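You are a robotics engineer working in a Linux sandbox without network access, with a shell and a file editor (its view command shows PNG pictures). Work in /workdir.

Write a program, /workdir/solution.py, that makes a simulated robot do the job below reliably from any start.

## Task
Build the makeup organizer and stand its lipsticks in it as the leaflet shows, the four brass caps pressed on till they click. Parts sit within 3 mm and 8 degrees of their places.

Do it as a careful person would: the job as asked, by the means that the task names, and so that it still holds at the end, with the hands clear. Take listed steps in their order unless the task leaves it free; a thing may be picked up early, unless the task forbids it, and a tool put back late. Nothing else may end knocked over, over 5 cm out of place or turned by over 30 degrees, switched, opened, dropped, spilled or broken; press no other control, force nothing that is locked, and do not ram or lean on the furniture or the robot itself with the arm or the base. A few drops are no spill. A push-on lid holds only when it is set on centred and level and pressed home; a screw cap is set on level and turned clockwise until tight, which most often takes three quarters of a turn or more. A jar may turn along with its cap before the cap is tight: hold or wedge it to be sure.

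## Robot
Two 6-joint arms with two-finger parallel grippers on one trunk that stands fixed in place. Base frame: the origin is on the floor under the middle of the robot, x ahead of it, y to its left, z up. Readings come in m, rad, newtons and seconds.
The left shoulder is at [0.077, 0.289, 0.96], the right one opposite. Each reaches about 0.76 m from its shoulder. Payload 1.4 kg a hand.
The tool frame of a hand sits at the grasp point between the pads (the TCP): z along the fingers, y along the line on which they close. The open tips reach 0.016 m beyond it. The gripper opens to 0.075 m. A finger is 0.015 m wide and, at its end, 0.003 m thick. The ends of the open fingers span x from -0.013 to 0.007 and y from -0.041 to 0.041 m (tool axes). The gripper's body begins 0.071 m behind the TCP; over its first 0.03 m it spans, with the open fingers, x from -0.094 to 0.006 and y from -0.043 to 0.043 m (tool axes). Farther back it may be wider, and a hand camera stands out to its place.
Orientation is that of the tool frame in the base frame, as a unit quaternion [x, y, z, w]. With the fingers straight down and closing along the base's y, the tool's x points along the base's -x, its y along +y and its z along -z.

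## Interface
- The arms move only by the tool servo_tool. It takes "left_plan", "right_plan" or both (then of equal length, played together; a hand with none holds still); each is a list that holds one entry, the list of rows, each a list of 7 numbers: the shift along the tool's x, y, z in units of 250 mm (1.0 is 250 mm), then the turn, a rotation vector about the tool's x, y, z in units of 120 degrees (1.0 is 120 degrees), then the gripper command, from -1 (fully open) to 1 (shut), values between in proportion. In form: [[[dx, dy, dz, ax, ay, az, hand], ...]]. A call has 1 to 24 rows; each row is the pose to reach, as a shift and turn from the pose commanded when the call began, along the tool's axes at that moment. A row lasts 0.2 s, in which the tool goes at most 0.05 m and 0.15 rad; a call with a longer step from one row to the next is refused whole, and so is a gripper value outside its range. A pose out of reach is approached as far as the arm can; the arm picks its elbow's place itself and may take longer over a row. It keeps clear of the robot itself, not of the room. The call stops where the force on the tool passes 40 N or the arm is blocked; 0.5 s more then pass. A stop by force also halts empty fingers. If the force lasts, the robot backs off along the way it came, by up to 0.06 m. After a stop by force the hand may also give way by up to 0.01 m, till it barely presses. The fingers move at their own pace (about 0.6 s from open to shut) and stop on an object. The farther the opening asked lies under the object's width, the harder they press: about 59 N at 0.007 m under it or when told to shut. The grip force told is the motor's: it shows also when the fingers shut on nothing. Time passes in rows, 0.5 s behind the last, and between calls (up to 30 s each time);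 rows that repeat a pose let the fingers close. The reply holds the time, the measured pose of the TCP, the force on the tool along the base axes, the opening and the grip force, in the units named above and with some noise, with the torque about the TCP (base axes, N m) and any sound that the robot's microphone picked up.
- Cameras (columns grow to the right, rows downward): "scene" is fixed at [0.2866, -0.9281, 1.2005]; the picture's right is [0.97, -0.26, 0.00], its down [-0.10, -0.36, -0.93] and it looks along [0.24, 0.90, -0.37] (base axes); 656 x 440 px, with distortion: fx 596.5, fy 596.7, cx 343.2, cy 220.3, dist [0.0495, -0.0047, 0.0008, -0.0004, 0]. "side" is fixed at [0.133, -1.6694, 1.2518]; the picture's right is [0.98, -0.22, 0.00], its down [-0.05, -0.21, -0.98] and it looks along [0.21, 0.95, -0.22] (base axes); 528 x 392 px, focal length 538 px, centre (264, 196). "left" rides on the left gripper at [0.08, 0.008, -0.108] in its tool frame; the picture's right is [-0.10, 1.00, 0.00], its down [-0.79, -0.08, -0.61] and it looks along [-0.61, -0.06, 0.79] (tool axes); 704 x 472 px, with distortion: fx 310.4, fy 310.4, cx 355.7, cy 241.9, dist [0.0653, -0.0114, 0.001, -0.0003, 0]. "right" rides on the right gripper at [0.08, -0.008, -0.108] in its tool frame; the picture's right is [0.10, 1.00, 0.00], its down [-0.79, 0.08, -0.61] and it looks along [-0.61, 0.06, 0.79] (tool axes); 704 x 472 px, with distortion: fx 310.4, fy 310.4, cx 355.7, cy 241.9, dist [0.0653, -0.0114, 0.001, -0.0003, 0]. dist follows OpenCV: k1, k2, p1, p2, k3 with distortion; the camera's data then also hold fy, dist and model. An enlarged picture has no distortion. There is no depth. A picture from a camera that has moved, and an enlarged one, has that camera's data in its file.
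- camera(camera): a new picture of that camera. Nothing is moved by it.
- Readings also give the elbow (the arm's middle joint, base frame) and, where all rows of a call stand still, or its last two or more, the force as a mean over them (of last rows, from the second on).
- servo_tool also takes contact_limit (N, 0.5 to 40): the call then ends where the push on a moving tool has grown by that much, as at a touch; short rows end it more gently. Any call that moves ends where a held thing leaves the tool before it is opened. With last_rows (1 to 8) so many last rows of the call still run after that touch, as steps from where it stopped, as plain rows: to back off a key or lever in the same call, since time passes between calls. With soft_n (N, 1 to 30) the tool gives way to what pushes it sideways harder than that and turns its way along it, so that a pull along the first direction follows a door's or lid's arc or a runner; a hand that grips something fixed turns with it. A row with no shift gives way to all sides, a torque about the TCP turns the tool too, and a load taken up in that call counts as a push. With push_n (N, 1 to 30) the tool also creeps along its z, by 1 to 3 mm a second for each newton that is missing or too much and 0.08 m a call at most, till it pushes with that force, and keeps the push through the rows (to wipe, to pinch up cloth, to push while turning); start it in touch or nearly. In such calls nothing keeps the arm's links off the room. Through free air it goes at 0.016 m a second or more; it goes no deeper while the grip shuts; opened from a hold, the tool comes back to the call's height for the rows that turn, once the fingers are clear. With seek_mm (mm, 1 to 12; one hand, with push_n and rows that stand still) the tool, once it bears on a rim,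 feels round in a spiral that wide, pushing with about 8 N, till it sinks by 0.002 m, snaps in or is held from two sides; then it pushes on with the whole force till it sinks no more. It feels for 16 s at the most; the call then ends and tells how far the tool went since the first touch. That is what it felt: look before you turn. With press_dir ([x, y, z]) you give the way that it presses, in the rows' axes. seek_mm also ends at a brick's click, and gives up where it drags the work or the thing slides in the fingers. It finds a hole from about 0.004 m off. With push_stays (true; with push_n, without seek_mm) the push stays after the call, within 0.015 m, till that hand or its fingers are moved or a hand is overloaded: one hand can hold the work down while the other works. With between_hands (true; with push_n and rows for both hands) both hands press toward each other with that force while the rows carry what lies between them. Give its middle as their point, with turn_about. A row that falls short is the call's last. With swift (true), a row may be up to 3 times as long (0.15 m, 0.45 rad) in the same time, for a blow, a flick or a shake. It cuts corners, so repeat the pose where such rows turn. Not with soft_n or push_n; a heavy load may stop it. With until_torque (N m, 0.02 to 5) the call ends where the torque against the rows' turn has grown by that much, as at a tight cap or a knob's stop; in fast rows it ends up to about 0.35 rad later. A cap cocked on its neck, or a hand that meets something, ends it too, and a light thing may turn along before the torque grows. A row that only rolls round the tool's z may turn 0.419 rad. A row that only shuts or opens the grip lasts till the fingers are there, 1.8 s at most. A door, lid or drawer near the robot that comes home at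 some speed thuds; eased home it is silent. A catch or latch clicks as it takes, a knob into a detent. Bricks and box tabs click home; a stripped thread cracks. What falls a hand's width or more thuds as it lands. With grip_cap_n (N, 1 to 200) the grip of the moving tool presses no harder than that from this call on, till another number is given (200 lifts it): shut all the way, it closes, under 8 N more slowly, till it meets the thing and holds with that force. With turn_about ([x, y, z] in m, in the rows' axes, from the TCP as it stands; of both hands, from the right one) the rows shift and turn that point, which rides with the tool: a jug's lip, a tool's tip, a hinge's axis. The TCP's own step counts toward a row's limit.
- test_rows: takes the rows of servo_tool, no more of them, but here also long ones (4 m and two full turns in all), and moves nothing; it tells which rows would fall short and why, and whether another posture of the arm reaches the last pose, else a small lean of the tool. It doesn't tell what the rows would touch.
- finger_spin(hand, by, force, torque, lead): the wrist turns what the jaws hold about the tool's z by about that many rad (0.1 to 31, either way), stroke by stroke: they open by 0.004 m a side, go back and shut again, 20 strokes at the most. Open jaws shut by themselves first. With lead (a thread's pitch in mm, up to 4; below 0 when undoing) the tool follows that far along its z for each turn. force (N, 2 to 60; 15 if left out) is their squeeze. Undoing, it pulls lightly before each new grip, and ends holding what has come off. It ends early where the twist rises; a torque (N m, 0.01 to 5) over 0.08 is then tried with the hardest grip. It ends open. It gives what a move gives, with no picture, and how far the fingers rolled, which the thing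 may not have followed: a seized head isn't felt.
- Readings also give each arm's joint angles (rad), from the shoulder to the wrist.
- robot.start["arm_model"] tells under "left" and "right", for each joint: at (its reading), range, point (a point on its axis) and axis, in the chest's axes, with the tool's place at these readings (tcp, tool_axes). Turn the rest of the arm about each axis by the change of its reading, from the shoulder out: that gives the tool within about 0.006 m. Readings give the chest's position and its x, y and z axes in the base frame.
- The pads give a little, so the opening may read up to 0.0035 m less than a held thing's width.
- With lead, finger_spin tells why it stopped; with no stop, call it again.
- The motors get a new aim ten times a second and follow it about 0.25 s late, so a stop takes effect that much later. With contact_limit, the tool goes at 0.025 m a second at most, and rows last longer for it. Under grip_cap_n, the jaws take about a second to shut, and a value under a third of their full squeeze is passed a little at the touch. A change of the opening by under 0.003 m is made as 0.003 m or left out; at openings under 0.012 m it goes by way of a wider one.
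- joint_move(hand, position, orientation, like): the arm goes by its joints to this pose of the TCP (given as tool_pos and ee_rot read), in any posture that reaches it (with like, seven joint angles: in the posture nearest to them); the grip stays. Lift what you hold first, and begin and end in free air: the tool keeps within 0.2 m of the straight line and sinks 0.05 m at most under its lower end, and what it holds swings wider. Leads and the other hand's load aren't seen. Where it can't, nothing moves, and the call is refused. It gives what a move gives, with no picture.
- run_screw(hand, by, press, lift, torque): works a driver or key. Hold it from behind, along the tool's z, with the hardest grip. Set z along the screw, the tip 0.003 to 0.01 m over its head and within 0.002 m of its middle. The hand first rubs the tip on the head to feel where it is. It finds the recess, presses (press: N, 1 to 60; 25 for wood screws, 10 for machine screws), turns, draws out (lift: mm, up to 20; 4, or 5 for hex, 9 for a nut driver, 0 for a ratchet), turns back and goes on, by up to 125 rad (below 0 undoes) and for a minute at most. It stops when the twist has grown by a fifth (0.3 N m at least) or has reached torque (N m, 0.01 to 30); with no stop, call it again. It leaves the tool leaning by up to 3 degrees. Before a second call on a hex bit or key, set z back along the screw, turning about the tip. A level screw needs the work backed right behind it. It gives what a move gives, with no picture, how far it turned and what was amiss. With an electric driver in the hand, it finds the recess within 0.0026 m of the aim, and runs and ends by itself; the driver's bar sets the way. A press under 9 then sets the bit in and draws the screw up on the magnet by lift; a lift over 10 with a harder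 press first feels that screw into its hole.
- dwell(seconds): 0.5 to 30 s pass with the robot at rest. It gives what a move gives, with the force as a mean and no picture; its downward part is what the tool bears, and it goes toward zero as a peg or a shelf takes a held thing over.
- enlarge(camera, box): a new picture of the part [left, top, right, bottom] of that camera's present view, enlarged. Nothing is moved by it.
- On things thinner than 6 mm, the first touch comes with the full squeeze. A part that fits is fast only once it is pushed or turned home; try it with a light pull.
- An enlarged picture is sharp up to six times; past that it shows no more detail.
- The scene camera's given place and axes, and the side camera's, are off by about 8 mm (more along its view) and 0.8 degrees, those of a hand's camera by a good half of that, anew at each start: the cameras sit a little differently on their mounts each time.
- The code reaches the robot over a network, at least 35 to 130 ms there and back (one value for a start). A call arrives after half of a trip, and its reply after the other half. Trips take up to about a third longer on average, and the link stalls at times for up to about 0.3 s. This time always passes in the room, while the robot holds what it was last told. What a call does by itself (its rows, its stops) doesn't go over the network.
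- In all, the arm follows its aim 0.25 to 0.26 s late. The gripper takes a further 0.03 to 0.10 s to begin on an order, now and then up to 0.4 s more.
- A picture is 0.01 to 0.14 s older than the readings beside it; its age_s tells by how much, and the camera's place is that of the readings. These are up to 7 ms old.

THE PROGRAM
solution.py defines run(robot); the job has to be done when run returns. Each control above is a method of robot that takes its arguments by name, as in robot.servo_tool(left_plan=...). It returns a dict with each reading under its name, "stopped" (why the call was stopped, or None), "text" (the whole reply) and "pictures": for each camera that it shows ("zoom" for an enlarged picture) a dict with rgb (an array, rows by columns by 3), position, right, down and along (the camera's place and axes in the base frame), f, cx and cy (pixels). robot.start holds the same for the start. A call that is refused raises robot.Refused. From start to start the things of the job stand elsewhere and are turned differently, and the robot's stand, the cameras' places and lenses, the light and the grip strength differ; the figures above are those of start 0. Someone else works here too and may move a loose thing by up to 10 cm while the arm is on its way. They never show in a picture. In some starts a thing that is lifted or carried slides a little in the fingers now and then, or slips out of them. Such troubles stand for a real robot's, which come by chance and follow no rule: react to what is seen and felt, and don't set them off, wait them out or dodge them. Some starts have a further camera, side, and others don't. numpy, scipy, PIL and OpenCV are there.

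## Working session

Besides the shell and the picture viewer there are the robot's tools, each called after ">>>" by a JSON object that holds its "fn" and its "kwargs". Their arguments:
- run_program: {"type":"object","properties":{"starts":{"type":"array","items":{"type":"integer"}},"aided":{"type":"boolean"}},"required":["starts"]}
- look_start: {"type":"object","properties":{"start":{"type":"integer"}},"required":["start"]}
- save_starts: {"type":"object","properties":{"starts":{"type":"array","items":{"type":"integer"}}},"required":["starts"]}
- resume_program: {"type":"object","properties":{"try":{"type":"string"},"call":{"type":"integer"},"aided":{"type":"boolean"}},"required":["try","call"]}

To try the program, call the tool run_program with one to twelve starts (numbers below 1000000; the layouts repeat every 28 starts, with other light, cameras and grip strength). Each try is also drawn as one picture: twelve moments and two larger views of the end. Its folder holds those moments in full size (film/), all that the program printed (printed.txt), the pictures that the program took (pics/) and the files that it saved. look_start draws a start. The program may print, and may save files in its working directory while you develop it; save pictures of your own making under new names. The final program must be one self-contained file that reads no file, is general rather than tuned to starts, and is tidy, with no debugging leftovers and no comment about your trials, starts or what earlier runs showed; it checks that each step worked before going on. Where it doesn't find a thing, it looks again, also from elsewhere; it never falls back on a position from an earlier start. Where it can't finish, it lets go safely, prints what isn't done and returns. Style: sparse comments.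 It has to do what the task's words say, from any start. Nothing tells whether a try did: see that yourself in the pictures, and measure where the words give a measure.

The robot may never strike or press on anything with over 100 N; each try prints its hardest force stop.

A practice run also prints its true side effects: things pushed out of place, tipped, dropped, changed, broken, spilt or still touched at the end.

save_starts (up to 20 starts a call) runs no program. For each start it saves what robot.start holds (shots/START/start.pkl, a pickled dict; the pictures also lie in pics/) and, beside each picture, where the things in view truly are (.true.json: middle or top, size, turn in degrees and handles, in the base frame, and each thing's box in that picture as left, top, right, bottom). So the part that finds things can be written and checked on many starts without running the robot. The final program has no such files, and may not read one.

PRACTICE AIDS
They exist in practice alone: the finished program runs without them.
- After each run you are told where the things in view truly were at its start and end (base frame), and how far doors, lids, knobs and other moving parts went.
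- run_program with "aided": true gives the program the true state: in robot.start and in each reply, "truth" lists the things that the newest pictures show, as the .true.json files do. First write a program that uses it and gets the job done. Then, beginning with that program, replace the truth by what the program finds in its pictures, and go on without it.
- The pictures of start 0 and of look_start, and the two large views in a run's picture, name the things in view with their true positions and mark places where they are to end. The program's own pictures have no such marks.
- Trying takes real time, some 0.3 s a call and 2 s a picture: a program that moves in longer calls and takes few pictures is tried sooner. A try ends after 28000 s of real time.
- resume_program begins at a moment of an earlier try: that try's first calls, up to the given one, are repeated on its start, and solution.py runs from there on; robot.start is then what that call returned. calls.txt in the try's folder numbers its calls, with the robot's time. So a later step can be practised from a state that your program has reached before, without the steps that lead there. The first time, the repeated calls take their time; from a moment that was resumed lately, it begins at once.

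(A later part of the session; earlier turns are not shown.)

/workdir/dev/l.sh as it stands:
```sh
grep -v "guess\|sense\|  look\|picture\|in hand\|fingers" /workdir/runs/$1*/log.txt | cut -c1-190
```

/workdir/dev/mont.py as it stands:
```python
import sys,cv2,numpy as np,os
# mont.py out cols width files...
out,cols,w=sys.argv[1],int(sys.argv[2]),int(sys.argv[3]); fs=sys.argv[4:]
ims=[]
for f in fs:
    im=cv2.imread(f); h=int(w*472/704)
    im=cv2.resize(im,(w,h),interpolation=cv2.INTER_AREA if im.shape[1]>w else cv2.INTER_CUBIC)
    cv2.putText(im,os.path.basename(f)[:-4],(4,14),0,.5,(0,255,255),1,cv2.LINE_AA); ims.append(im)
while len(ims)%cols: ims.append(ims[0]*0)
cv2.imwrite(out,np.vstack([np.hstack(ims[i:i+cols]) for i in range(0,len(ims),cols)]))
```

```bash
cd /workdir; sh dev/l.sh 020 | tail -230; cat /tmp/sim.txt | cut -c1-220
```

```text
   insert 0 [  0.72  -0.69 110.71  -0.63  -0.21  -0.3 ]
   insert 1 [ -0.88  -0.95 109.67  -0.05  -0.1   -0.06]
   insert 2 [ -1.97  -0.92 108.46  -0.12  -0.32  -0.12]
   insert 3 [ -1.57  -1.51 108.04  -0.22  -0.61  -0.36]
   refit base
   refit base
   refit drawer
   watch [  5.55  -0.88 123.84   1.5   -1.06  -0.1 ] sd [0.18 0.14 0.13 0.12 0.09 0.14]
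   scene [  4.8    0.05 124.77   1.48  -0.64  -0.07] sd [0.1  0.05 0.05 0.05 0.05 0.07]
   refit base
   watch [  2.     0.76 126.92   0.24  -0.44   0.13] sd [0.15 0.11 0.11 0.08 0.07 0.1 ]
   scene [  1.6    1.35 127.35   0.18  -0.07   0.26] sd [0.09 0.05 0.05 0.05 0.05 0.06]
   insert 0 [  0.71   0.8  118.86   0.11   0.     0.14]
   insert 0 [ -0.06   0.7  113.57   0.18   0.03   0.07]
   insert 0 [ -0.62  -0.1  111.2   -0.36  -0.01  -0.11]
   insert 1 [ -0.77  -0.78 109.73   0.08   0.45   0.13]
   insert 2 [-0.59  1.35 95.92  2.26  0.43  0.42]
   insert 0 [ 0.1   1.03 89.64  0.48 -0.07 -0.1 ]
   insert 0 [-0.2   1.29 83.26  0.47  0.14 -0.15]
   insert 0 [-0.35  0.72 77.03  0.49  0.11 -0.19]
   insert 0 [ 0.03  1.23 71.14  0.43  0.17 -0.2 ]
   insert 0 [ 0.2   1.23 64.59  0.49  0.12 -0.19]
   insert 0 [-0.47  1.94 56.99  0.53  0.12 -0.17]
   refit base
placed drawer [-0.58 -2.42 58.19 -0.05  0.25 -0.44]
CHECKPOINT 803  cpu 68
push left tilt 42 cost 0.6 []
   refit drawer
   pushed [-0.44 -0.09 -0.63  0.06  0.33 -0.17]
   drawer [-0.05 -1.03 -8.47 -0.22 -0.26  0.18] [0.27 0.42 0.24 0.32 0.18 0.41]
CHECKPOINT 815  cpu 73
push left tilt 42 cost 0.6 []
   pushed [-1.65  0.02 10.25  0.06  0.69 -0.25]
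   drawer [ 0.22 -1.17 -8.37  0.01 -0.03 -0.12] [0.26 0.35 0.23 0.3  0.13 0.4 ]
CHECKPOINT 829  cpu 79
push left tilt 42 cost 0.6 []
   pushed [-0.95 -0.82 -2.8  -0.77  0.34 -0.19]
   drawer [ 0.27 -1.09 -8.64 -0.05  0.02  0.05] [0.27 0.41 0.24 0.32 0.16 0.41]
CHECKPOINT 843  cpu 83
push left tilt 42 cost 0.6 []
   pushed [-0.19 -0.1  -2.51 -0.58  0.13 -0.19]
   drawer [ 0.44 -1.05 -8.28 -0.2   0.02  0.01] [0.27 0.39 0.24 0.32 0.17 0.41]
CHECKPOINT 855  cpu 88
push left tilt 42 cost 0.6 []
   pushed [ 0.82 -1.33 10.04  0.02  0.63 -0.71]
   drawer [ 0.   -1.2  -8.28 -0.    0.    0.  ] [0.5 3.  0.3 0.5 0.3 0.5]
CHECKPOINT 870  cpu 93
push left tilt 42 cost 0.6 []
   refit drawer
   pushed [-2.2   0.64 11.12  0.63  1.41 -0.14]
   drawer [ 0.91 -1.2  -8.65  0.18 -0.32 -0.09] [0.25 0.37 0.23 0.3  0.13 0.35]
CHECKPOINT 887  cpu 99
push left tilt 42 cost 0.6 []
   pushed [ 0.46 -0.78 -3.07 -0.51 -0.01 -0.19]
   drawer [ 0.86 -1.1  -8.43 -0.07  0.3  -0.03] [0.27 0.37 0.24 0.31 0.14 0.4 ]
CHECKPOINT 903  cpu 104
push left tilt 42 cost 0.6 []
   pushed [-0.75 -0.48 -2.77 -0.51  0.2  -0.46]
   refit mirror rack
   drawer [ 0.94 -1.06 -8.29 -0.2   0.3   0.11] [0.27 0.39 0.24 0.32 0.17 0.41]
CHECKPOINT 914  cpu 109
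push left tilt 42 cost 0.6 []
   pushed [ 2.41  0.24 11.25  0.27 -0.04 -0.48]
   refit mirror rack
   drawer [  0.27  -1.62 -11.36  -0.13  -0.67   0.17] [0.21 0.34 0.22 0.27 0.13 0.26]
CHECKPOINT 928  cpu 114
push left tilt 42 cost 0.8 []
   refit drawer
   pushed [ 0.2  -0.17 -1.97 -0.21  0.05 -0.08]
   drawer [ -0.    -1.2  -11.36  -0.     0.     0.  ] [0.5 3.  0.3 0.5 0.3 0.5]
CHECKPOINT 943  cpu 119
push left tilt 42 cost 0.8 []
EVENT 956 1624.9 stopped in row 7 (left hand): the force on the tool passed its limit at 40 N (the readings are from after the stop); the commanded pose is now the measured one | None
TROUBLE the left arm was stopped: stopped in row 7 (left hand): the force on the tool passed its limit at 40 N (the readings are from after the stop); the commanded pose is now the measured 
CHECKPOINT 972  cpu 126
push left tilt 48 cost 0.8 []
   refit mirror rack
TROUBLE the drawer is not where it was
CHECKPOINT 995  cpu 138
push right tilt 42 cost 0.8 []
   refit drawer
   pushed [-0.72 -0.86 -2.81 -0.8  -0.04  0.56]
   refit mirror rack
   drawer [ -0.82  -1.24 -12.16   0.28  -0.03  -0.23] [0.24 0.43 0.24 0.31 0.17 0.31]
CHECKPOINT 1007  cpu 144
push left tilt 42 cost 1.0 []
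   refit drawer
   pushed [ 2.91  2.2   1.07  0.17 -0.39 -0.31]
   drawer [  0.    -1.2  -12.16  -0.     0.     0.  ] [0.5 3.  0.3 0.5 0.3 0.5]
CHECKPOINT 1023  cpu 152
push left tilt 42 cost 1.0 []
   refit drawer
TROUBLE the drawer has been moved
SKIP ['drawer']
plan long divider right row 24 tilt 48 skew -24 9 cost 2.4 0.8 3.2 seat []
   refit long divider
TROUBLE out of the right arm's reach
CHECKPOINT 1033  cpu 160
plan long divider right row 25 tilt 54 skew -24 15 cost 2.5 1.0 3.4 seat []
   refit drawer
took long divider miss 1.6 gap 1.8 34.5
   refit mirror
   watch [-2.82 -2.36 40.29 -0.05  0.21  0.21] sd [0.64 0.12 0.83 0.24 1.07 0.13]
   watch [-0.44  1.05 27.3   0.01  0.24  0.  ] sd [0.73 0.08 0.54 0.15 0.72 0.07]
   scene [-0.44  1.05 27.3   0.01  0.24  0.  ] sd [0.73 0.08 0.54 0.15 0.72 0.07]
   insert 0 [-1.57  1.47 22.37  0.47  0.34  0.28]
   insert 1 [-1.41 -0.91 21.72  0.09  0.01  0.15]
   insert 2 [-1.98 -0.82 21.92 -0.07  0.06  0.27]
   insert 3 [ 3.16 -0.47 10.94  0.25 -1.53 -0.44]
   insert 0 [ 0.83 -0.02  4.26 -0.15 -0.22 -0.14]
   insert 0 [ 0.04 -0.47  1.07 -0.16 -0.06 -0.01]
placed long divider [ 0.28  0.67  0.16  1.2  -0.21  0.87]
CHECKPOINT 1064  cpu 169
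plan short divider right row 22 tilt 35 skew 0 0 cost 0.3 0.8 1.1 seat []
took short divider miss 0.7 gap 1.6 58.8
   watch [ 0.45  4.55 48.96 -0.17 -0.14  0.31] sd [0.09 0.5  0.46 0.41 0.15 0.12]
   watch [-0.54  0.19 38.36  0.86  0.05  0.04] sd [0.06 0.35 0.37 0.29 0.12 0.08]
   scene [-0.55  0.63 37.72  0.65 -0.03  0.02] sd [0.05 0.05 0.05 0.11 0.1  0.08]
   insert 0 [ 0.76  0.02 30.35  0.06  0.02 -0.08]
   insert 0 [ 0.4  -1.08 23.81 -0.37 -0.04  0.26]
   insert 0 [-0.26 -0.59 18.05 -0.17  0.21  0.06]
   insert 0 [ 0.05 -0.49 13.26 -0.18  0.03  0.26]
   insert 0 [-0.64 -0.5   7.42 -0.17  0.21  0.03]
   insert 0 [-0.09 -0.8   1.17 -0.03  0.15  0.24]
placed short divider [-0.32 -1.72  1.14 -0.25 -0.01  0.26]
CHECKPOINT 1097  cpu 176
plan short divider right row 7 tilt 35 skew 0 0 cost 0.4 0.9 1.3 seat []
took short divider miss 0.5 gap 1.6 59.0
   watch [-2.2   3.96 54.85  0.23  0.2  -0.02] sd [0.11 0.66 0.68 0.71 0.2  0.17]
   watch [-1.29  1.07 39.23  0.18  0.08  0.02] sd [0.07 0.52 0.57 0.53 0.14 0.11]
   scene [-1.35  2.28 38.26 -0.07  0.02 -0.04] sd [0.05 0.05 0.05 0.1  0.12 0.1 ]
   watch [ 0.21  0.42 34.94 -0.39 -0.16  0.06] sd [0.05 0.26 0.21 0.31 0.11 0.1 ]
   scene [ 0.22  0.75 34.86 -0.09 -0.19  0.02] sd [0.04 0.05 0.05 0.1  0.11 0.09]
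   insert 0 [-0.13  0.14 30.35  0.22  0.24 -0.02]
   insert 0 [-0.01  0.11 27.96  0.22  0.19  0.06]
   insert 1 [ 1.32 -3.26 22.54 -0.98 -0.45  0.12]
   insert 0 [-0.03 -0.27 20.63  0.02  0.09  0.18]
   insert 1 [ 1.24 -0.46 14.75 -0.26 -0.31 -0.25]
   insert 0 [-0.55 -0.13 10.53  0.09  0.01 -0.06]
   insert 0 [-0.49  0.37  8.23  0.07 -0.03 -0.04]
   insert 1 [ 0.8  -0.86  2.44 -0.09 -0.1  -0.2 ]
   insert 0 [ 0.12 -0.26  0.2   0.04  0.02 -0.08]
placed short divider [-0.99 -0.67  1.01  0.09  0.4  -0.02]
CHECKPOINT 1140  cpu 185
plan cup right row 8 tilt 42 skew 0 0 cost 0.5 0.4 0.9 seat []
took cup miss 1.2 gap 49.2 16.4
   watch [-0.93  3.46 25.16  0.5  -0.42  0.  ] sd [0.88 0.35 0.38 0.31 0.68 1.5 ]
   watch [-0.76  0.41 13.59 -0.03  0.04  0.  ] sd [1.22 0.46 0.5  0.38 0.93 1.51]
   scene [-0.76  0.41 13.59 -0.03  0.04  0.  ] sd [1.22 0.46 0.5  0.38 0.93 1.51]
   insert 0 [-0.16  0.19  5.39 -0.03  0.06  0.  ]
   insert 0 [-0.51  1.5   1.51  0.18  0.1  -0.  ]
   insert 0 [-0.52  1.44  1.3   0.2   0.1  -0.  ]
   insert 1 [-0.78  0.49  0.86  0.18  0.2  -0.  ]
TROUBLE the cup is not where it was
CHECKPOINT 1181  cpu 197
plan mirror right row 140 tilt 69 skew 0 16 cost 2.8 2.0 4.8 seat []
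TROUBLE the mirror is not where it was
CHECKPOINT 1188  cpu 202
plan mirror right row 85 tilt 75 skew 0 16 cost 2.5 2.4 4.8 seat []
TROUBLE the mirror is not where it was
CHECKPOINT 1193  cpu 206
plan mirror right row 84 tilt 69 skew 0 16 cost 2.6 1.7 4.3 seat []
TROUBLE the mirror is not where it was
SKIP ['mirror']
plan purple lipstick left row 6 tilt 28 skew 0 0 cost 0.2 0.3 0.6 seat []
took purple lipstick miss 1.0 gap 19.4 23.2
   watch [ 4.31  0.33 52.49  0.43 -0.91  0.  ] sd [0.16 0.21 0.31 0.26 0.2  1.98]
   watch [ 1.03  0.09 38.36  0.5   0.08 -0.  ] sd [0.15 0.2  0.28 0.24 0.18 1.99]
   scene [ 1.06 -0.19 37.5  -0.48  0.64  0.  ] sd [0.11 0.08 0.05 0.12 0.13 1.99]
   insert 0 [-0.43  1.12 31.65 -0.05 -0.17 -0.  ]
   insert 0 [-0.4   1.28 28.17  0.11 -0.11  0.  ]
   insert 1 [-2.98 -2.99 22.28 -0.96  0.49  0.  ]
   insert 0 [-1.15  0.67 17.96 -0.03  0.12  0.  ]
   insert 0 [ 0.72  0.34 12.29  0.03 -0.42  0.  ]
   insert 0 [-0.24  0.25  6.52  0.18 -0.24  0.  ]
   insert 0 [-0.31  0.07  2.09  0.11 -0.19  0.  ]
   insert 0 [ 0.06  0.65  0.78  0.16 -0.22  0.  ]
placed purple lipstick [ 0.06  1.05  0.51  0.54 -0.58  0.  ]
CHECKPOINT 1232  cpu 220
plan red lipstick left row 6 tilt 28 skew 0 0 cost 0.3 0.5 0.7 seat []
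took red lipstick miss 0.7 gap 19.6 22.0
   watch [ 0.3   0.46 48.65 -0.01 -0.2  -0.  ] sd [0.95 0.35 0.53 0.29 0.73 2.06]
   watch [ 1.88  0.41 39.88  0.19 -0.12  0.  ] sd [1.31 0.48 0.62 0.37 0.98 2.07]
   scene [ 1.15 -0.09 39.15 -0.24  0.76  0.  ] sd [0.51 0.11 0.14 0.14 0.34 2.06]
   insert 0 [-0.56 -0.46 30.54  0.03  0.   -0.  ]
   insert 0 [ 0.06 -2.52 22.45 -0.23 -0.02 -0.  ]
   insert 0 [ 0.93 -0.64 18.38 -0.13 -0.18 -0.  ]
   insert 0 [-0.7  -1.04 13.58 -0.2   0.05  0.  ]
   insert 0 [ 0.13 -0.74 10.07 -0.09 -0.05 -0.  ]
   insert 0 [ 0.39 -0.41  5.64  0.17 -0.01  0.  ]
   insert 0 [ 0.25  0.66  1.88  0.32 -0.15  0.  ]
   insert 0 [ 0.43  0.02 -0.93  0.05 -0.14  0.  ]
TROUBLE the red lipstick is not where it was
CHECKPOINT 1272  cpu 235
plan orange lipstick right row 7 tilt 35 skew 0 0 cost 0.3 0.5 0.8 seat []
   refit mirror rack
took orange lipstick miss 0.9 gap 19.6 21.5
   watch [-1.2   3.01 58.71  0.7   0.24 -0.  ] sd [0.28 0.11 0.32 0.14 0.35 1.77]
   watch [-1.25  0.73 36.34  0.15  1.14 -0.  ] sd [0.29 0.08 0.3  0.11 0.33 1.77]
   scene [-1.84  0.78 35.62  0.15  0.95 -0.  ] sd [0.19 0.06 0.13 0.09 0.31 1.77]
   watch [ 1.01 -0.97 38.71 -0.32 -0.23 -0.  ] sd [0.22 0.09 0.21 0.11 0.27 1.78]
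   scene [ 0.73 -0.96 38.15 -0.42 -0.61 -0.  ] sd [0.2  0.06 0.12 0.09 0.25 1.78]
   insert 0 [-0.34  0.74 32.75  0.01 -0.02  0.  ]
   insert 1 [ 3.6  -4.42 26.03 -0.87 -0.91 -0.01]
   insert 0 [ 0.99 -1.2  19.21 -0.39 -0.29 -0.  ]
   insert 0 [ 0.19  1.03 15.28  0.16 -0.01  0.  ]
   insert 0 [-0.23 -0.09 10.32 -0.    0.1   0.  ]
   insert 0 [ 0.07 -0.16  5.49 -0.02 -0.06 -0.  ]
   insert 0 [-0.42 -0.15  1.74 -0.06  0.03  0.  ]
   insert 0 [-0.18  1.25  0.1   0.16 -0.04  0.  ]
placed orange lipstick [ 1.72  0.74  1.31  0.38  0.92 -0.  ]
CHECKPOINT 1312  cpu 247
END wall True [-0.26  0.14 -0.   -0.08 -0.13 -0.01]
END wall True [ 0.12  0.65 -0.   -0.2  -0.21 -0.42]
END wall True [-0.1  -0.21  0.   -0.05  0.02  0.13]
END deck True [-0.08 -0.15 -0.01 -0.13 -0.03  0.16]
END cap True [-0.03  0.05  0.43 -0.04  0.29  0.  ]
END cap True [-0.19  0.19  0.43 -0.24  0.06  0.  ]
END cap True [ 0.03 -0.08  0.31 -1.43  0.57  0.01]
END cap True [-0.43 -0.04  0.17 -0.14 -0.41 -0.  ]
END drawer False [-6.31  0.6  -0.96 -0.52 -2.37 -0.23]
END drawer True [ 0.17  0.87 -2.01 -0.23 -1.28  0.07]
END long divider True [-0.4  -0.03  0.31 -0.18 -0.13 -0.06]
END short divider True [-1.06  0.26  0.33 -0.07  0.35 -0.33]
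END short divider True [-0.41 -0.07  0.32  0.36 -0.    0.08]
END cup True [ 0.49 -1.07  0.69 -0.48 -0.22 -0.  ]
END mirror False 
END red lipstick True [-1.3   0.44 -0.75  0.96  1.48 -0.01]
END purple lipstick True [ 0.12  1.49 -0.69  0.06 -0.03  0.  ]
END orange lipstick True [ 1.72  0.74  1.31  0.38  0.92 -0.  ]
1 no way to move the purple lipstick moves 19 parks 2 drags 1 base 0.44 0.06 -69 rack 22 mm 23 deg worst 4.0 mirror le  64s
site: stay 22.8 best 22.8 ideal 22.8
site: stay 22.8 best 22.8 ideal 22.8
    purple lipstick [ 0.76 -0.16] left min inf n 0 {}
    purple lipstick seat left min 0.6 n 316 {'mirror': 17, 'orange lipstick': 172, 'red lipstick': 241}
    purple lipstick [ 0.76 -0.16] right min inf n 29 {None: 28, 'mirror rack': 12, 'table': 10}
    purple lipstick seat right min 1.1 n 195 {'cup': 10, 'mirror': 2, 'orange lipstick': 147, 'red lipstick': 107, 'deck': 2, 'base': 1}
2 ok                                 moves 19 parks 1 drags 1 base 0.44 0.06 179 rack 5 mm -15 deg worst 2.8 long divi  48s
3 ok                                 moves 20 parks 2 drags 1 base 0.46 0.02 170 rack 8 mm -23 deg worst 3.2 long divi  70s
4 no way to move the cup             moves 14 parks 0 drags 1 base 0.44 -0.08 -110 rack 39 mm -24 deg worst 5.3 mirror ri  37s
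site: stay 24.0 best 24.0 ideal 24.0
site: stay 24.0 best 24.0 ideal 24.0
    cup [ 0.76 -0.46] left min inf n 0 {}
    cup seat left min 0.5 n 156 {'mirror': 17, 'long divider': 6, 'deck': 10, 'wall': 2}
    cup [ 0.76 -0.46] right min inf n 26 {None: 26, 'table': 10}
    cup seat right min 0.2 n 327 {'mirror': 73}
5 no way to move the deck            moves 10 parks 6 drags 1 base 0.44 0.08 -80 rack 0 mm 0 deg worst 1.9 wall left  47s
site: stay 63.4 best 27.3 ideal 27.0 left wall [0.44 0.08] -80 []
site: stay 24.0 best 24.0 ideal 24.0
    deck [0.71 0.55] left min 1.9 n 9 {None: 2, 'table': 5}
    deck seat left min 0.2 n 83 {}
    deck [0.71 0.55] right min inf n 0 {}
    deck seat right min 0.4 n 40 {}
6 ok                                 moves 20 parks 2 drags 1 base 0.46 0.02 -89 rack 22 mm -39 deg worst 10.4 long divi  54s
7 no way to move the cap             moves 6 parks 1 drags 1 base 0.52 0.12 -149 rack 0 mm 0 deg worst 2.2 wall left  18s
site: stay 50.5 best 28.1 ideal 27.8 left wall [0.52 0.12] -150 []
site: stay 24.6 best 24.6 ideal 24.6
    cap [ 0.67 -0.03] left min inf n 21 {'deck': 11, None: 21, 'wall': 7, 'mirror': 18, 'base': 15, 'table': 21, 'wall rack': 6, 'long divider': 6, 'mirror rack': 2}
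    cap seat left min 0.5 n 157 {'cup': 15, 'deck': 15, 'purple lipstick': 4, 'orange lipstick': 3, 'wall': 4, 'base': 1}
    cap [ 0.67 -0.03] right min inf n 35 {None: 25, 'mirror': 35, 'wall rack': 17, 'mirror rack': 19, 'table': 32, 'long divider': 24, 'base': 2, 'deck': 2}
    cap seat right min 0.5 n 148 {'deck': 1, 'base': 1, 'red lipstick': 1, 'cup': 16, 'orange lipstick': 10, 'wall rack': 1}
8 ok                                 moves 20 parks 2 drags 1 base 0.46 -0.10 149 rack 8 mm -23 deg worst 3.8 deck left  50s
9 no way to move the cup             moves 16 parks 2 drags 1 base 0.48 -0.04 160 rack 13 mm -31 deg worst 4.7 mirror ri  38s
site: stay 27.1 best 27.1 ideal 27.1
site: stay 27.1 best 27.1 ideal 27.1
    cup [ 0.79 -0.25] left min inf n 0 {}
    cup seat left min 0.3 n 253 {'mirror': 66, 'purple lipstick': 4}
    cup [ 0.79 -0.25] right min inf n 17 {None: 17, 'mirror rack': 9, 'table': 8}
    cup seat right min 0.4 n 274 {'mirror': 153, 'red lipstick': 2}
10 ok                                 moves 21 parks 3 drags 1 base 0.46 -0.04 -89 rack 35 mm -39 deg worst 7.1 mirror ri  47s
11 no way to move the cap             moves 5 parks 0 drags 1 base 0.48 0.22 -69 rack 0 mm 0 deg worst 0.5 wall left  9s
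site: stay 20.5 best 20.5 ideal 20.5
site: stay 20.5 best 20.5 ideal 20.5
    cap [0.65 0.02] left min inf n 43 {None: 23, 'wall': 18, 'deck': 23, 'mirror': 29, 'long divider': 16, 'base': 21, 'mirror rack': 15, 'table': 35}
    cap seat left min 0.6 n 98 {'deck': 34, 'mirror': 11, 'wall': 13, 'base': 7, 'long divider': 1, 'wall rack': 2}
    cap [0.65 0.02] right min inf n 34 {None: 29, 'long divider': 22, 'mirror rack': 25, 'mirror': 30, 'table': 31, 'base': 2, 'deck': 2}
    cap seat right min 1.3 n 35 {'mirror': 18, 'long divider': 5, None: 3, 'deck': 2, 'base': 1, 'wall rack': 3, 'mirror rack': 4}
12 no way to move the deck            moves 7 parks 3 drags 1 base 0.44 0.12 -80 rack 0 mm 0 deg worst 1.1 wall left  49s
site: stay 80.6 best 31.2 ideal 30.6 left wall [0.44 0.12] -80 []
site: stay 27.4 best 27.4 ideal 27.4
    deck [0.79 0.36] left min inf n 11 {None: 11, 'table': 9, 'drawer': 4}
    deck seat left min 0.2 n 93 {'drawer': 1}
    deck [0.79 0.36] right min inf n 0 {}
    deck seat right min 0.5 n 26 {'wall rack': 1}
13 ok                                 moves 20 parks 2 drags 1 base 0.46 0.02 170 rack 14 mm -24 deg worst 4.1 red lipst  60s
14 no way to move the long divider    moves 11 parks 1 drags 1 base 0.44 -0.02 -79 rack 0 mm 0 deg worst 1.8 deck left  35s
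site: stay 18.0 best 18.0 ideal 18.0
site: stay 18.0 best 18.0 ideal 18.0
    long divider [ 0.56 -0.23] left min inf n 70 {None: 70, 'base': 70, 'deck': 70, 'wall': 58, 'mirror': 41, 'drawer': 61, 'table': 64, 'cap': 67}
    long divider seat left min 0.2 n 35 {}
    long divider [ 0.56 -0.23] right min inf n 400 {'mirror': 400, 'base': 4, 'deck': 7, 'cap': 9, 'drawer': 1, 'wall': 1, 'wall rack': 3, 'short divider': 3}
    long divider seat right min 0.3 n 42 {'deck': 9, 'drawer': 4, 'wall': 2}
15 no way to move the cap             moves 7 parks 2 drags 1 base 0.46 -0.04 -89 rack 0 mm 0 deg worst 0.9 wall righ  36s
site: stay 74.8 best 24.9 ideal 24.6 right wall [ 0.46 -0.04] -90 []
site: stay 21.9 best 21.9 ideal 21.9
    cap [ 0.71 -0.2 ] left min inf n 0 {}
    cap seat left min 1.2 n 43 {'deck': 29, None: 2, 'wall': 13, 'base': 7}
    cap [ 0.71 -0.2 ] right min inf n 38 {None: 25, 'mirror': 22, 'mirror rack': 15, 'long divider': 9, 'table': 32, 'base': 1, 'deck': 1}
    cap seat right min 0.5 n 163 {'deck': 17, 'wall': 6, 'base': 1, 'wall rack': 2}
16 no way to move the deck            moves 6 parks 2 drags 1 base 0.46 -0.02 -89 rack 0 mm 0 deg worst 0.9 wall righ  40s
site: stay 73.3 best 22.0 ideal 21.6 right wall [ 0.46 -0.02] -90 []
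site: stay 19.0 best 19.0 ideal 19.0
    deck [0.74 0.4 ] left min inf n 3 {None: 3, 'table': 1}
    deck seat left min 0.3 n 67 {'drawer': 7}
    deck [0.74 0.4 ] right min inf n 0 {}
    deck seat right min 0.2 n 62 {}
17 ok                                 moves 21 parks 3 drags 1 base 0.44 -0.06 -89 rack 34 mm -31 deg worst 5.6 mirror ri  73s
18 ok                                 moves 19 parks 2 drags 0 base 0.46 0.00 -94 rack 17 mm -23 deg worst 3.5 long divi  47s
19 no way to move the long divider    moves 13 parks 3 drags 1 base 0.46 -0.02 -29 rack 0 mm 0 deg worst 2.5 deck left  35s
site: stay 22.7 best 22.7 ideal 22.7
site: stay 22.7 best 22.7 ideal 22.7
    long divider [ 0.66 -0.27] left min inf n 0 {}
    long divider seat left min 0.2 n 33 {}
    long divider [ 0.66 -0.27] right min inf n 400 {None: 58, 'mirror': 363, 'wall rack': 184, 'deck': 80, 'table': 152, 'short divider': 14, 'leaflet': 45, 'base': 65}
    long divider seat right min 0.3 n 50 {}
20 no way to move the long divider    moves 14 parks 4 drags 1 base 0.46 -0.06 -99 rack 0 mm 0 deg worst 1.4 deck left  56s
site: stay 67.8 best 38.0 ideal 37.6 right wall [ 0.46 -0.06] -100 []
site: stay 34.9 best 34.9 ideal 34.9
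    long divider [ 0.75 -0.27] left min inf n 0 {}
    long divider seat left min 0.5 n 40 {}
    long divider [ 0.75 -0.27] right min inf n 102 {None: 102, 'mirror': 81, 'leaflet': 77, 'table': 88}
    long divider seat right min 0.3 n 33 {'deck': 10, 'drawer': 4, 'wall': 2}
21 no way to move the long divider    moves 13 parks 3 drags 1 base 0.46 -0.06 0 rack 0 mm 0 deg worst 1.8 wall righ  26s
site: stay 24.9 best 24.9 ideal 24.9
site: stay 24.9 best 24.9 ideal 24.9
    long divider [ 0.68 -0.32] left min inf n 0 {}
    long divider seat left min 0.4 n 29 {}
    long divider [ 0.68 -0.32] right min inf n 400 {None: 109, 'mirror': 349, 'leaflet': 210, 'table': 197}
    long divider seat right min 0.2 n 36 {}
22 no way to move the deck            moves 6 parks 2 drags 1 base 0.46 0.04 -89 rack 0 mm 0 deg worst 1.7 wall righ  34s
site: stay 77.3 best 30.1 ideal 29.6 right wall [0.46 0.04] -90 []
site: stay 26.9 best 26.9 ideal 26.9
    deck [0.73 0.4 ] left min inf n 1 {None: 1, 'table': 1}
    deck seat left min 0.2 n 87 {'drawer': 2}
    deck [0.73 0.4 ] right min inf n 0 {}
    deck seat right min 0.4 n 46 {'wall rack': 1}
23 no way to move the red lipstick    moves 20 parks 3 drags 1 base 0.44 0.06 -69 rack 15 mm -63 deg worst 14.1 mirror ri  69s
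site: stay 24.2 best 24.2 ideal 24.2
site: stay 24.2 best 24.2 ideal 24.2
    red lipstick [0.78 0.32] left min inf n 28 {None: 28, 'leaflet': 6, 'table': 10}
    red lipstick seat left min 0.2 n 314 {'purple lipstick': 175, 'mirror': 6}
    red lipstick [0.78 0.32] right min inf n 0 {}
    red lipstick seat right min 1.0 n 165 {'cup': 17, 'purple lipstick': 124, 'orange lipstick': 10, 'deck': 4}
24 no free route for the right arm    moves 8 parks 1 drags 1 base 0.46 -0.02 -90 rack 0 mm 0 deg worst 1.8 cap left   44s
site: stay 21.8 best 21.8 ideal 21.8
site: stay 21.8 best 21.8 ideal 21.8
    drawer [0.44 0.29] left min 0.3 n 74 {}
    drawer seat left min 0.3 n 50 {None: 12, 'drawer': 25, 'deck': 31, 'table': 3, 'wall': 24, 'base': 4}
    drawer [0.44 0.29] right min inf n 2 {None: 2, 'table': 2}
    drawer seat right min 0.3 n 55 {'deck': 35, None: 9, 'drawer': 18, 'wall': 19, 'cap': 3, 'table': 1, 'base': 1}
    drawer [0.4  0.03] left min 0.3 n 59 {'deck': 39, 'table': 3, 'wall': 22, 'base': 1}
    drawer seat left min 0.3 n 55 {'deck': 35, None: 10, 'wall': 20, 'table': 1, 'orange lipstick': 2, 'base': 1}
    drawer [0.4  0.03] right min 0.3 n 55 {'deck': 35, 'wall': 25, 'table': 3, 'base': 1}
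    drawer seat right min 0.3 n 55 {'deck': 35, None: 12, 'wall': 25, 'table': 3, 'base': 4}
25 no way to move the deck            moves 9 parks 5 drags 1 base 0.46 0.04 -79 rack 0 mm 0 deg worst 1.2 wall righ  50s
site: stay 56.7 best 28.0 ideal 27.7 right wall [0.46 0.04] -80 []
site: stay 25.1 best 25.1 ideal 25.1
    deck [0.74 0.43] left min 2.1 n 9 {None: 3, 'table': 5}
    deck seat left min 0.2 n 76 {'drawer': 3}
    deck [0.74 0.43] right min inf n 0 {}
    deck seat right min 0.3 n 44 {}
26 ok                                 moves 20 parks 2 drags 1 base 0.44 0.02 -79 rack 5 mm -23 deg worst 3.1 long divi  52s
27 no way to move the long divider    moves 12 parks 2 drags 1 base 0.46 -0.10 -89 rack 0 mm 0 deg worst 1.2 deck left  50s
site: stay 44.8 best 18.8 ideal 18.5 right wall [ 0.46 -0.1 ] -90 []
site: stay 16.0 best 16.0 ideal 16.0
    long divider [ 0.59 -0.33] left min inf n 0 {}
    long divider seat left min 0.5 n 29 {}
    long divider [ 0.59 -0.33] right min inf n 400 {'short divider': 131, 'mirror': 393, 'wall rack': 56, 'table': 26}
    long divider seat right min 0.3 n 44 {'deck': 9, 'drawer': 4, 'wall': 2}
```

```bash
cd /workdir; sh dev/l.sh 020 | head -100
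```

```text
plan cap right row 8 tilt 42 skew 0 0 cost 0.8 2.2 3.0 seat []
took cap miss 1.2 gap 13.2 39.4
   refit cup
   refit drawer
   watch [-6.17  3.48 35.15  1.47  0.95 -0.01] sd [0.63 0.56 0.28 0.89 0.94 1.61]
   watch [ 1.76 -2.22 10.06  0.47  0.16 -0.  ] sd [0.43 0.37 0.19 0.55 0.6  1.54]
   scene [ 1.76 -2.22 10.06  0.47  0.16 -0.  ] sd [0.43 0.37 0.19 0.55 0.6  1.54]
   watch [ 1.54 -1.55  7.97 -0.2  -0.32 -0.  ] sd [0.52 0.47 0.39 0.74 0.77 1.55]
   scene [ 1.54 -1.55  7.97 -0.2  -0.32 -0.  ] sd [0.52 0.47 0.39 0.74 0.77 1.55]
   insert 0 [-1.36  1.23 14.45  0.48  0.7  -0.  ]
   insert 1 [ 2.44 -1.53  8.35 -1.   -0.67 -0.01]
   insert 0 [ 0.78  0.79 10.02  0.17  0.   -0.  ]
   insert 1 [ 1.32  0.21  7.49 -0.19 -0.3  -0.  ]
   insert 0 [-1.15  1.12  8.16  0.2   0.47 -0.  ]
   insert 1 [ 1.26 -1.12  6.31 -0.09 -0.02 -0.  ]
   insert 0 [-1.74  1.9   3.15  0.11  0.39 -0.  ]
   press 4 [ 1.34 -0.58  0.21 -0.03 -0.2  -0.  ] 
   press 7 [ 1.57 -0.9  -0.23 -0.46 -0.58 -0.  ] 
   press 10 [ 2.86 -2.44 -2.97 -0.31 -0.42 -0.  ] snap
placed cap [ 0.  0.  0. -0.  0. -0.]
CHECKPOINT 597  cpu 10
plan drawer left row 85 tilt 10 skew 0 0 cost 0.3 0.3 0.6 seat []
   refit drawer
took drawer miss 1.3 gap 2.4 58.8
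   watch [  0.41  13.02 140.3    0.27   1.39   0.18] sd [0.22 0.19 0.2  0.17 0.09 0.13]
   watch [ -0.2   -0.53 126.51  -0.12   0.24  -0.21] sd [0.14 0.14 0.16 0.13 0.08 0.1 ]
   scene [ -0.2   -0.53 126.51  -0.12   0.24  -0.21] sd [0.14 0.14 0.16 0.13 0.08 0.1 ]
   insert 0 [  0.96   0.72 117.01   0.1    0.14  -0.07]
   insert 0 [  1.17   0.15 109.37   0.13  -0.15   0.4 ]
   insert 0 [  0.97   0.63 101.91   0.2   -0.11   0.25]
   insert 0 [ 0.28  0.9  94.8   0.27 -0.14  0.16]
   insert 0 [ 0.44  1.3  88.97 -0.07 -0.01  0.24]
   insert 0 [ 0.79  1.41 82.28  0.04  0.02  0.07]
   insert 0 [ 0.78  1.32 76.51  0.06  0.07  0.18]
   insert 0 [ 0.91  1.   68.85  0.23  0.18  0.07]
   insert 0 [ 1.79  1.45 62.31  0.12 -0.27  0.26]
   insert 0 [ 0.48  1.47 56.19  0.01 -0.29 -0.06]
placed drawer [-1.37 -0.15 59.47 -1.68 -0.67  0.67]
CHECKPOINT 633  cpu 17
push right tilt 42 cost 0.6 []
   refit drawer
   pushed [-2.69 -0.98 -0.74 -0.6   0.1   0.46]
   refit drawer
   drawer [ -0.69  -1.3  -12.25   0.39  -0.13  -0.09] [0.27 0.52 0.25 0.31 0.23 0.37]
CHECKPOINT 647  cpu 22
push left tilt 42 cost 1.0 []
TROUBLE the drawer is not where it was
   refit mirror rack
   refit mirror
   refit drawer
CHECKPOINT 659  cpu 28
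push right tilt 42 cost 0.6 []
   pushed [-2.99 -0.27 -1.8  -0.55  0.2   0.57]
   drawer [ -1.16  -1.33 -12.35   0.3    0.02  -0.14] [0.25 0.48 0.25 0.31 0.23 0.33]
CHECKPOINT 669  cpu 31
push right tilt 42 cost 1.0 []
   refit drawer
   pushed [-4.41  1.58  3.02  0.2   0.72  0.38]
   drawer [  0.    -1.2  -12.35   0.     0.     0.  ] [0.5 3.  0.3 0.5 0.3 0.5]
CHECKPOINT 681  cpu 35
push right tilt 42 cost 1.0 []
   refit drawer
   pushed [-3.62  0.67  1.66 -0.06  0.41  0.56]
   refit drawer
   drawer [ 0.24  1.21 -1.89 -0.01 -1.21 -0.17] [0.31 0.21 0.41 0.44 0.33 0.26]
CHECKPOINT 693  cpu 39
plan drawer left row 73 tilt 20 skew 0 0 cost 0.3 0.3 3.5 park [0.53 0.28] 0 []
   refit drawer
took drawer miss 1.3 gap 2.4 59.0
   refit base
   watch [-3.38  2.02 29.88  0.56  0.23  0.47] sd [2.52 2.32 0.89 0.3  0.35 0.36]
   watch [ 0.76  0.77  4.11 -0.33 -0.36 -0.03] sd [2.57 2.35 0.88 0.29 0.34 0.36]
   insert 0 [ 0.78 -0.34  1.6  -0.13 -0.28 -0.03]
   refit base
placed drawer [-0.01  0.33 -0.78  0.41 -0.13  0.1 ]
CHECKPOINT 721  cpu 44
plan drawer left row 86 tilt 20 skew 0 0 cost 0.3 0.4 0.6 seat []
   refit base
   refit base
took drawer miss 3.5 gap 2.4 34.9
   refit base
   watch [  1.84  14.79 139.13  -0.16   0.12   0.39] sd [2.61 1.18 2.02 1.12 2.59 1.13]
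   refit base
   refit base
   watch [  0.77  -0.55 125.48   0.18   0.3    0.05] sd [2.68 1.18 2.07 1.13 2.67 1.14]
   scene [  0.77  -0.55 125.48   0.18   0.3    0.05] sd [2.68 1.18 2.07 1.13 2.67 1.14]
   insert 0 [ -0.72   0.78 118.     0.28   0.07   0.1 ]
   insert 0 [  0.05   1.79 110.97   0.42   0.15   0.17]
   insert 0 [ -0.45   0.75 109.77  -0.49   0.02  -0.12]
   insert 1 [ -1.32   0.07 108.54  -0.13   0.38  -0.06]
   insert 2 [ -1.19   0.13 108.05  -0.1    0.43   0.11]
   insert 3 [ -0.9    1.07 107.44  -0.38   0.6   -0.13]
   refit base
   refit short divider
   refit base
   watch [ -1.18   0.19 125.77   0.03   0.35  -0.18] sd [2.76 1.19 2.13 1.14 2.76 1.16]
   scene [ -4.89  -1.15 128.77  -1.79   1.85  -0.34] sd [0.55 0.07 0.26 0.07 0.07 0.09]
   refit base
   refit base
   watch [  1.74   1.38 126.19   0.07  -0.29   0.23] sd [0.85 0.21 0.55 0.18 0.67 0.2 ]
```

View /workdir/runs/020_start0/film.png

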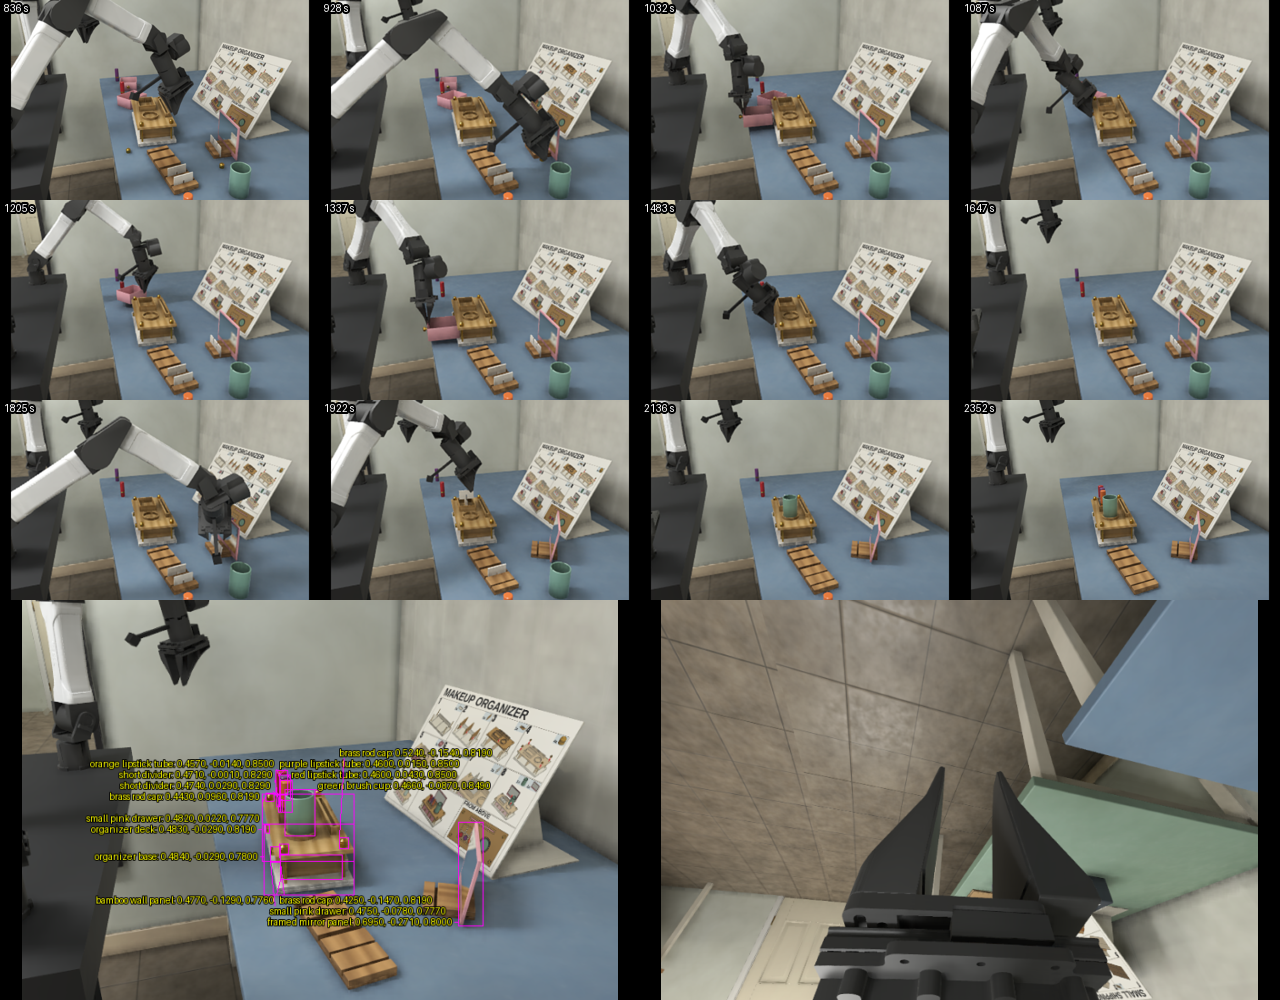

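```bash
cd /workdir; grep -n -A32 "CHECKPOINT 633" runs/020_start0/log.txt | cut -c1-200; cd runs/020_start0; python ../../dev/mont.py /tmp/m.png 2 704 o633.jpg $(ls o63[4-9].jpg o64*.jpg | head -5)
```

```text
75:CHECKPOINT 633  cpu 17
76-push right tilt 42 cost 0.6 []
77-  look right base 0.83/233 deck 0.73/316 drawer 0.70/204 drawer 0.59/227 wall rac 0.82/163 mirror r 0.46/6 wall 0.57/6 wall 0.23/2 wall 0.80/35 mirror 0.47/75 cup 0.81/28 cap 0.79/33 cap 0.79/29 ca
78-  picture 638
79-  look right base 0.81/264 deck 0.77/266 drawer 0.71/172 drawer 0.47/169 wall rac 0.79/157 mirror r 0.53/12 wall 0.70/5 wall 0.29/2 wall 0.70/37 mirror 0.42/57 cup 0.78/33 cap 0.89/35 cap 0.93/14 c
80-   refit drawer
81-  picture 640
82-   pushed [-2.69 -0.98 -0.74 -0.6   0.1   0.46]
83-  look right base 0.80/344 deck 0.86/305 drawer 0.47/120 drawer 0.60/62 wall rac 0.91/25 wall 0.86/35 wall 0.84/32 wall 0.69/55 mirror 0.55/64 cap 0.96/21 cap 0.92/10 cap 0.56/10
84-   refit drawer
85-  picture 646
86-   drawer [ -0.69  -1.3  -12.25   0.39  -0.13  -0.09] [0.27 0.52 0.25 0.31 0.23 0.37]
87-CHECKPOINT 647  cpu 22
88-push left tilt 42 cost 1.0 []
89-  look left base 0.80/259 deck 0.65/328 drawer 0.65/265 drawer 0.14/120 wall 0.79/41 wall 0.79/30 wall 0.29/2 mirror 0.56/38 red lips 0.54/1 cap 0.75/37
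90-  picture 652
91-  look left base 0.80/256 deck 0.66/326 drawer 0.66/261 drawer 0.11/115 wall 0.77/41 wall 0.82/31 wall 0.24/2 mirror 0.83/41 red lips 0.62/1 cap 0.77/36
92-  picture 653
93-TROUBLE the drawer is not where it was
94-  look left base 0.64/223 deck 0.55/437 mirror r 0.35/11 wall 0.41/7 wall 0.56/10 wall 0.83/6 long div 0.76/50 mirror 0.48/80 cup 0.73/44 cap 0.59/20 cap 0.45/58 cap 0.65/26 cap 0.71/43
95-   refit mirror rack
96-   refit mirror
97-  picture 655
98-  look right base 0.76/305 deck 0.70/349 drawer 0.59/126 drawer 0.34/190 wall rac 0.65/13 mirror r 0.61/6 wall 0.83/38 wall 0.69/35 wall 0.64/60 mirror 0.58/71 cap 0.89/32 cap 0.87/37 cap 0.86/21 c
99-   refit drawer
100-  picture 659
101-CHECKPOINT 659  cpu 28
102-push right tilt 42 cost 0.6 []
103-  look right base 0.87/291 deck 0.55/342 drawer 0.60/176 drawer 0.54/121 wall rac 0.70/13 wall 0.91/31 wall 0.83/29 wall 0.78/39 long div 0.21/1 mirror 0.56/86 cap 0.65/39 cap 0.74/29 cap 0.77/8
104-  picture 661
105-  look right base 0.82/309 deck 0.69/295 drawer 0.61/151 drawer 0.55/126 wall rac 0.39/8 wall 0.88/33 wall 0.81/33 wall 0.71/51 mirror 0.55/77 cap 0.88/34 cap 0.93/22
106-  picture 663
107-   pushed [-2.99 -0.27 -1.8  -0.55  0.2   0.57]
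```

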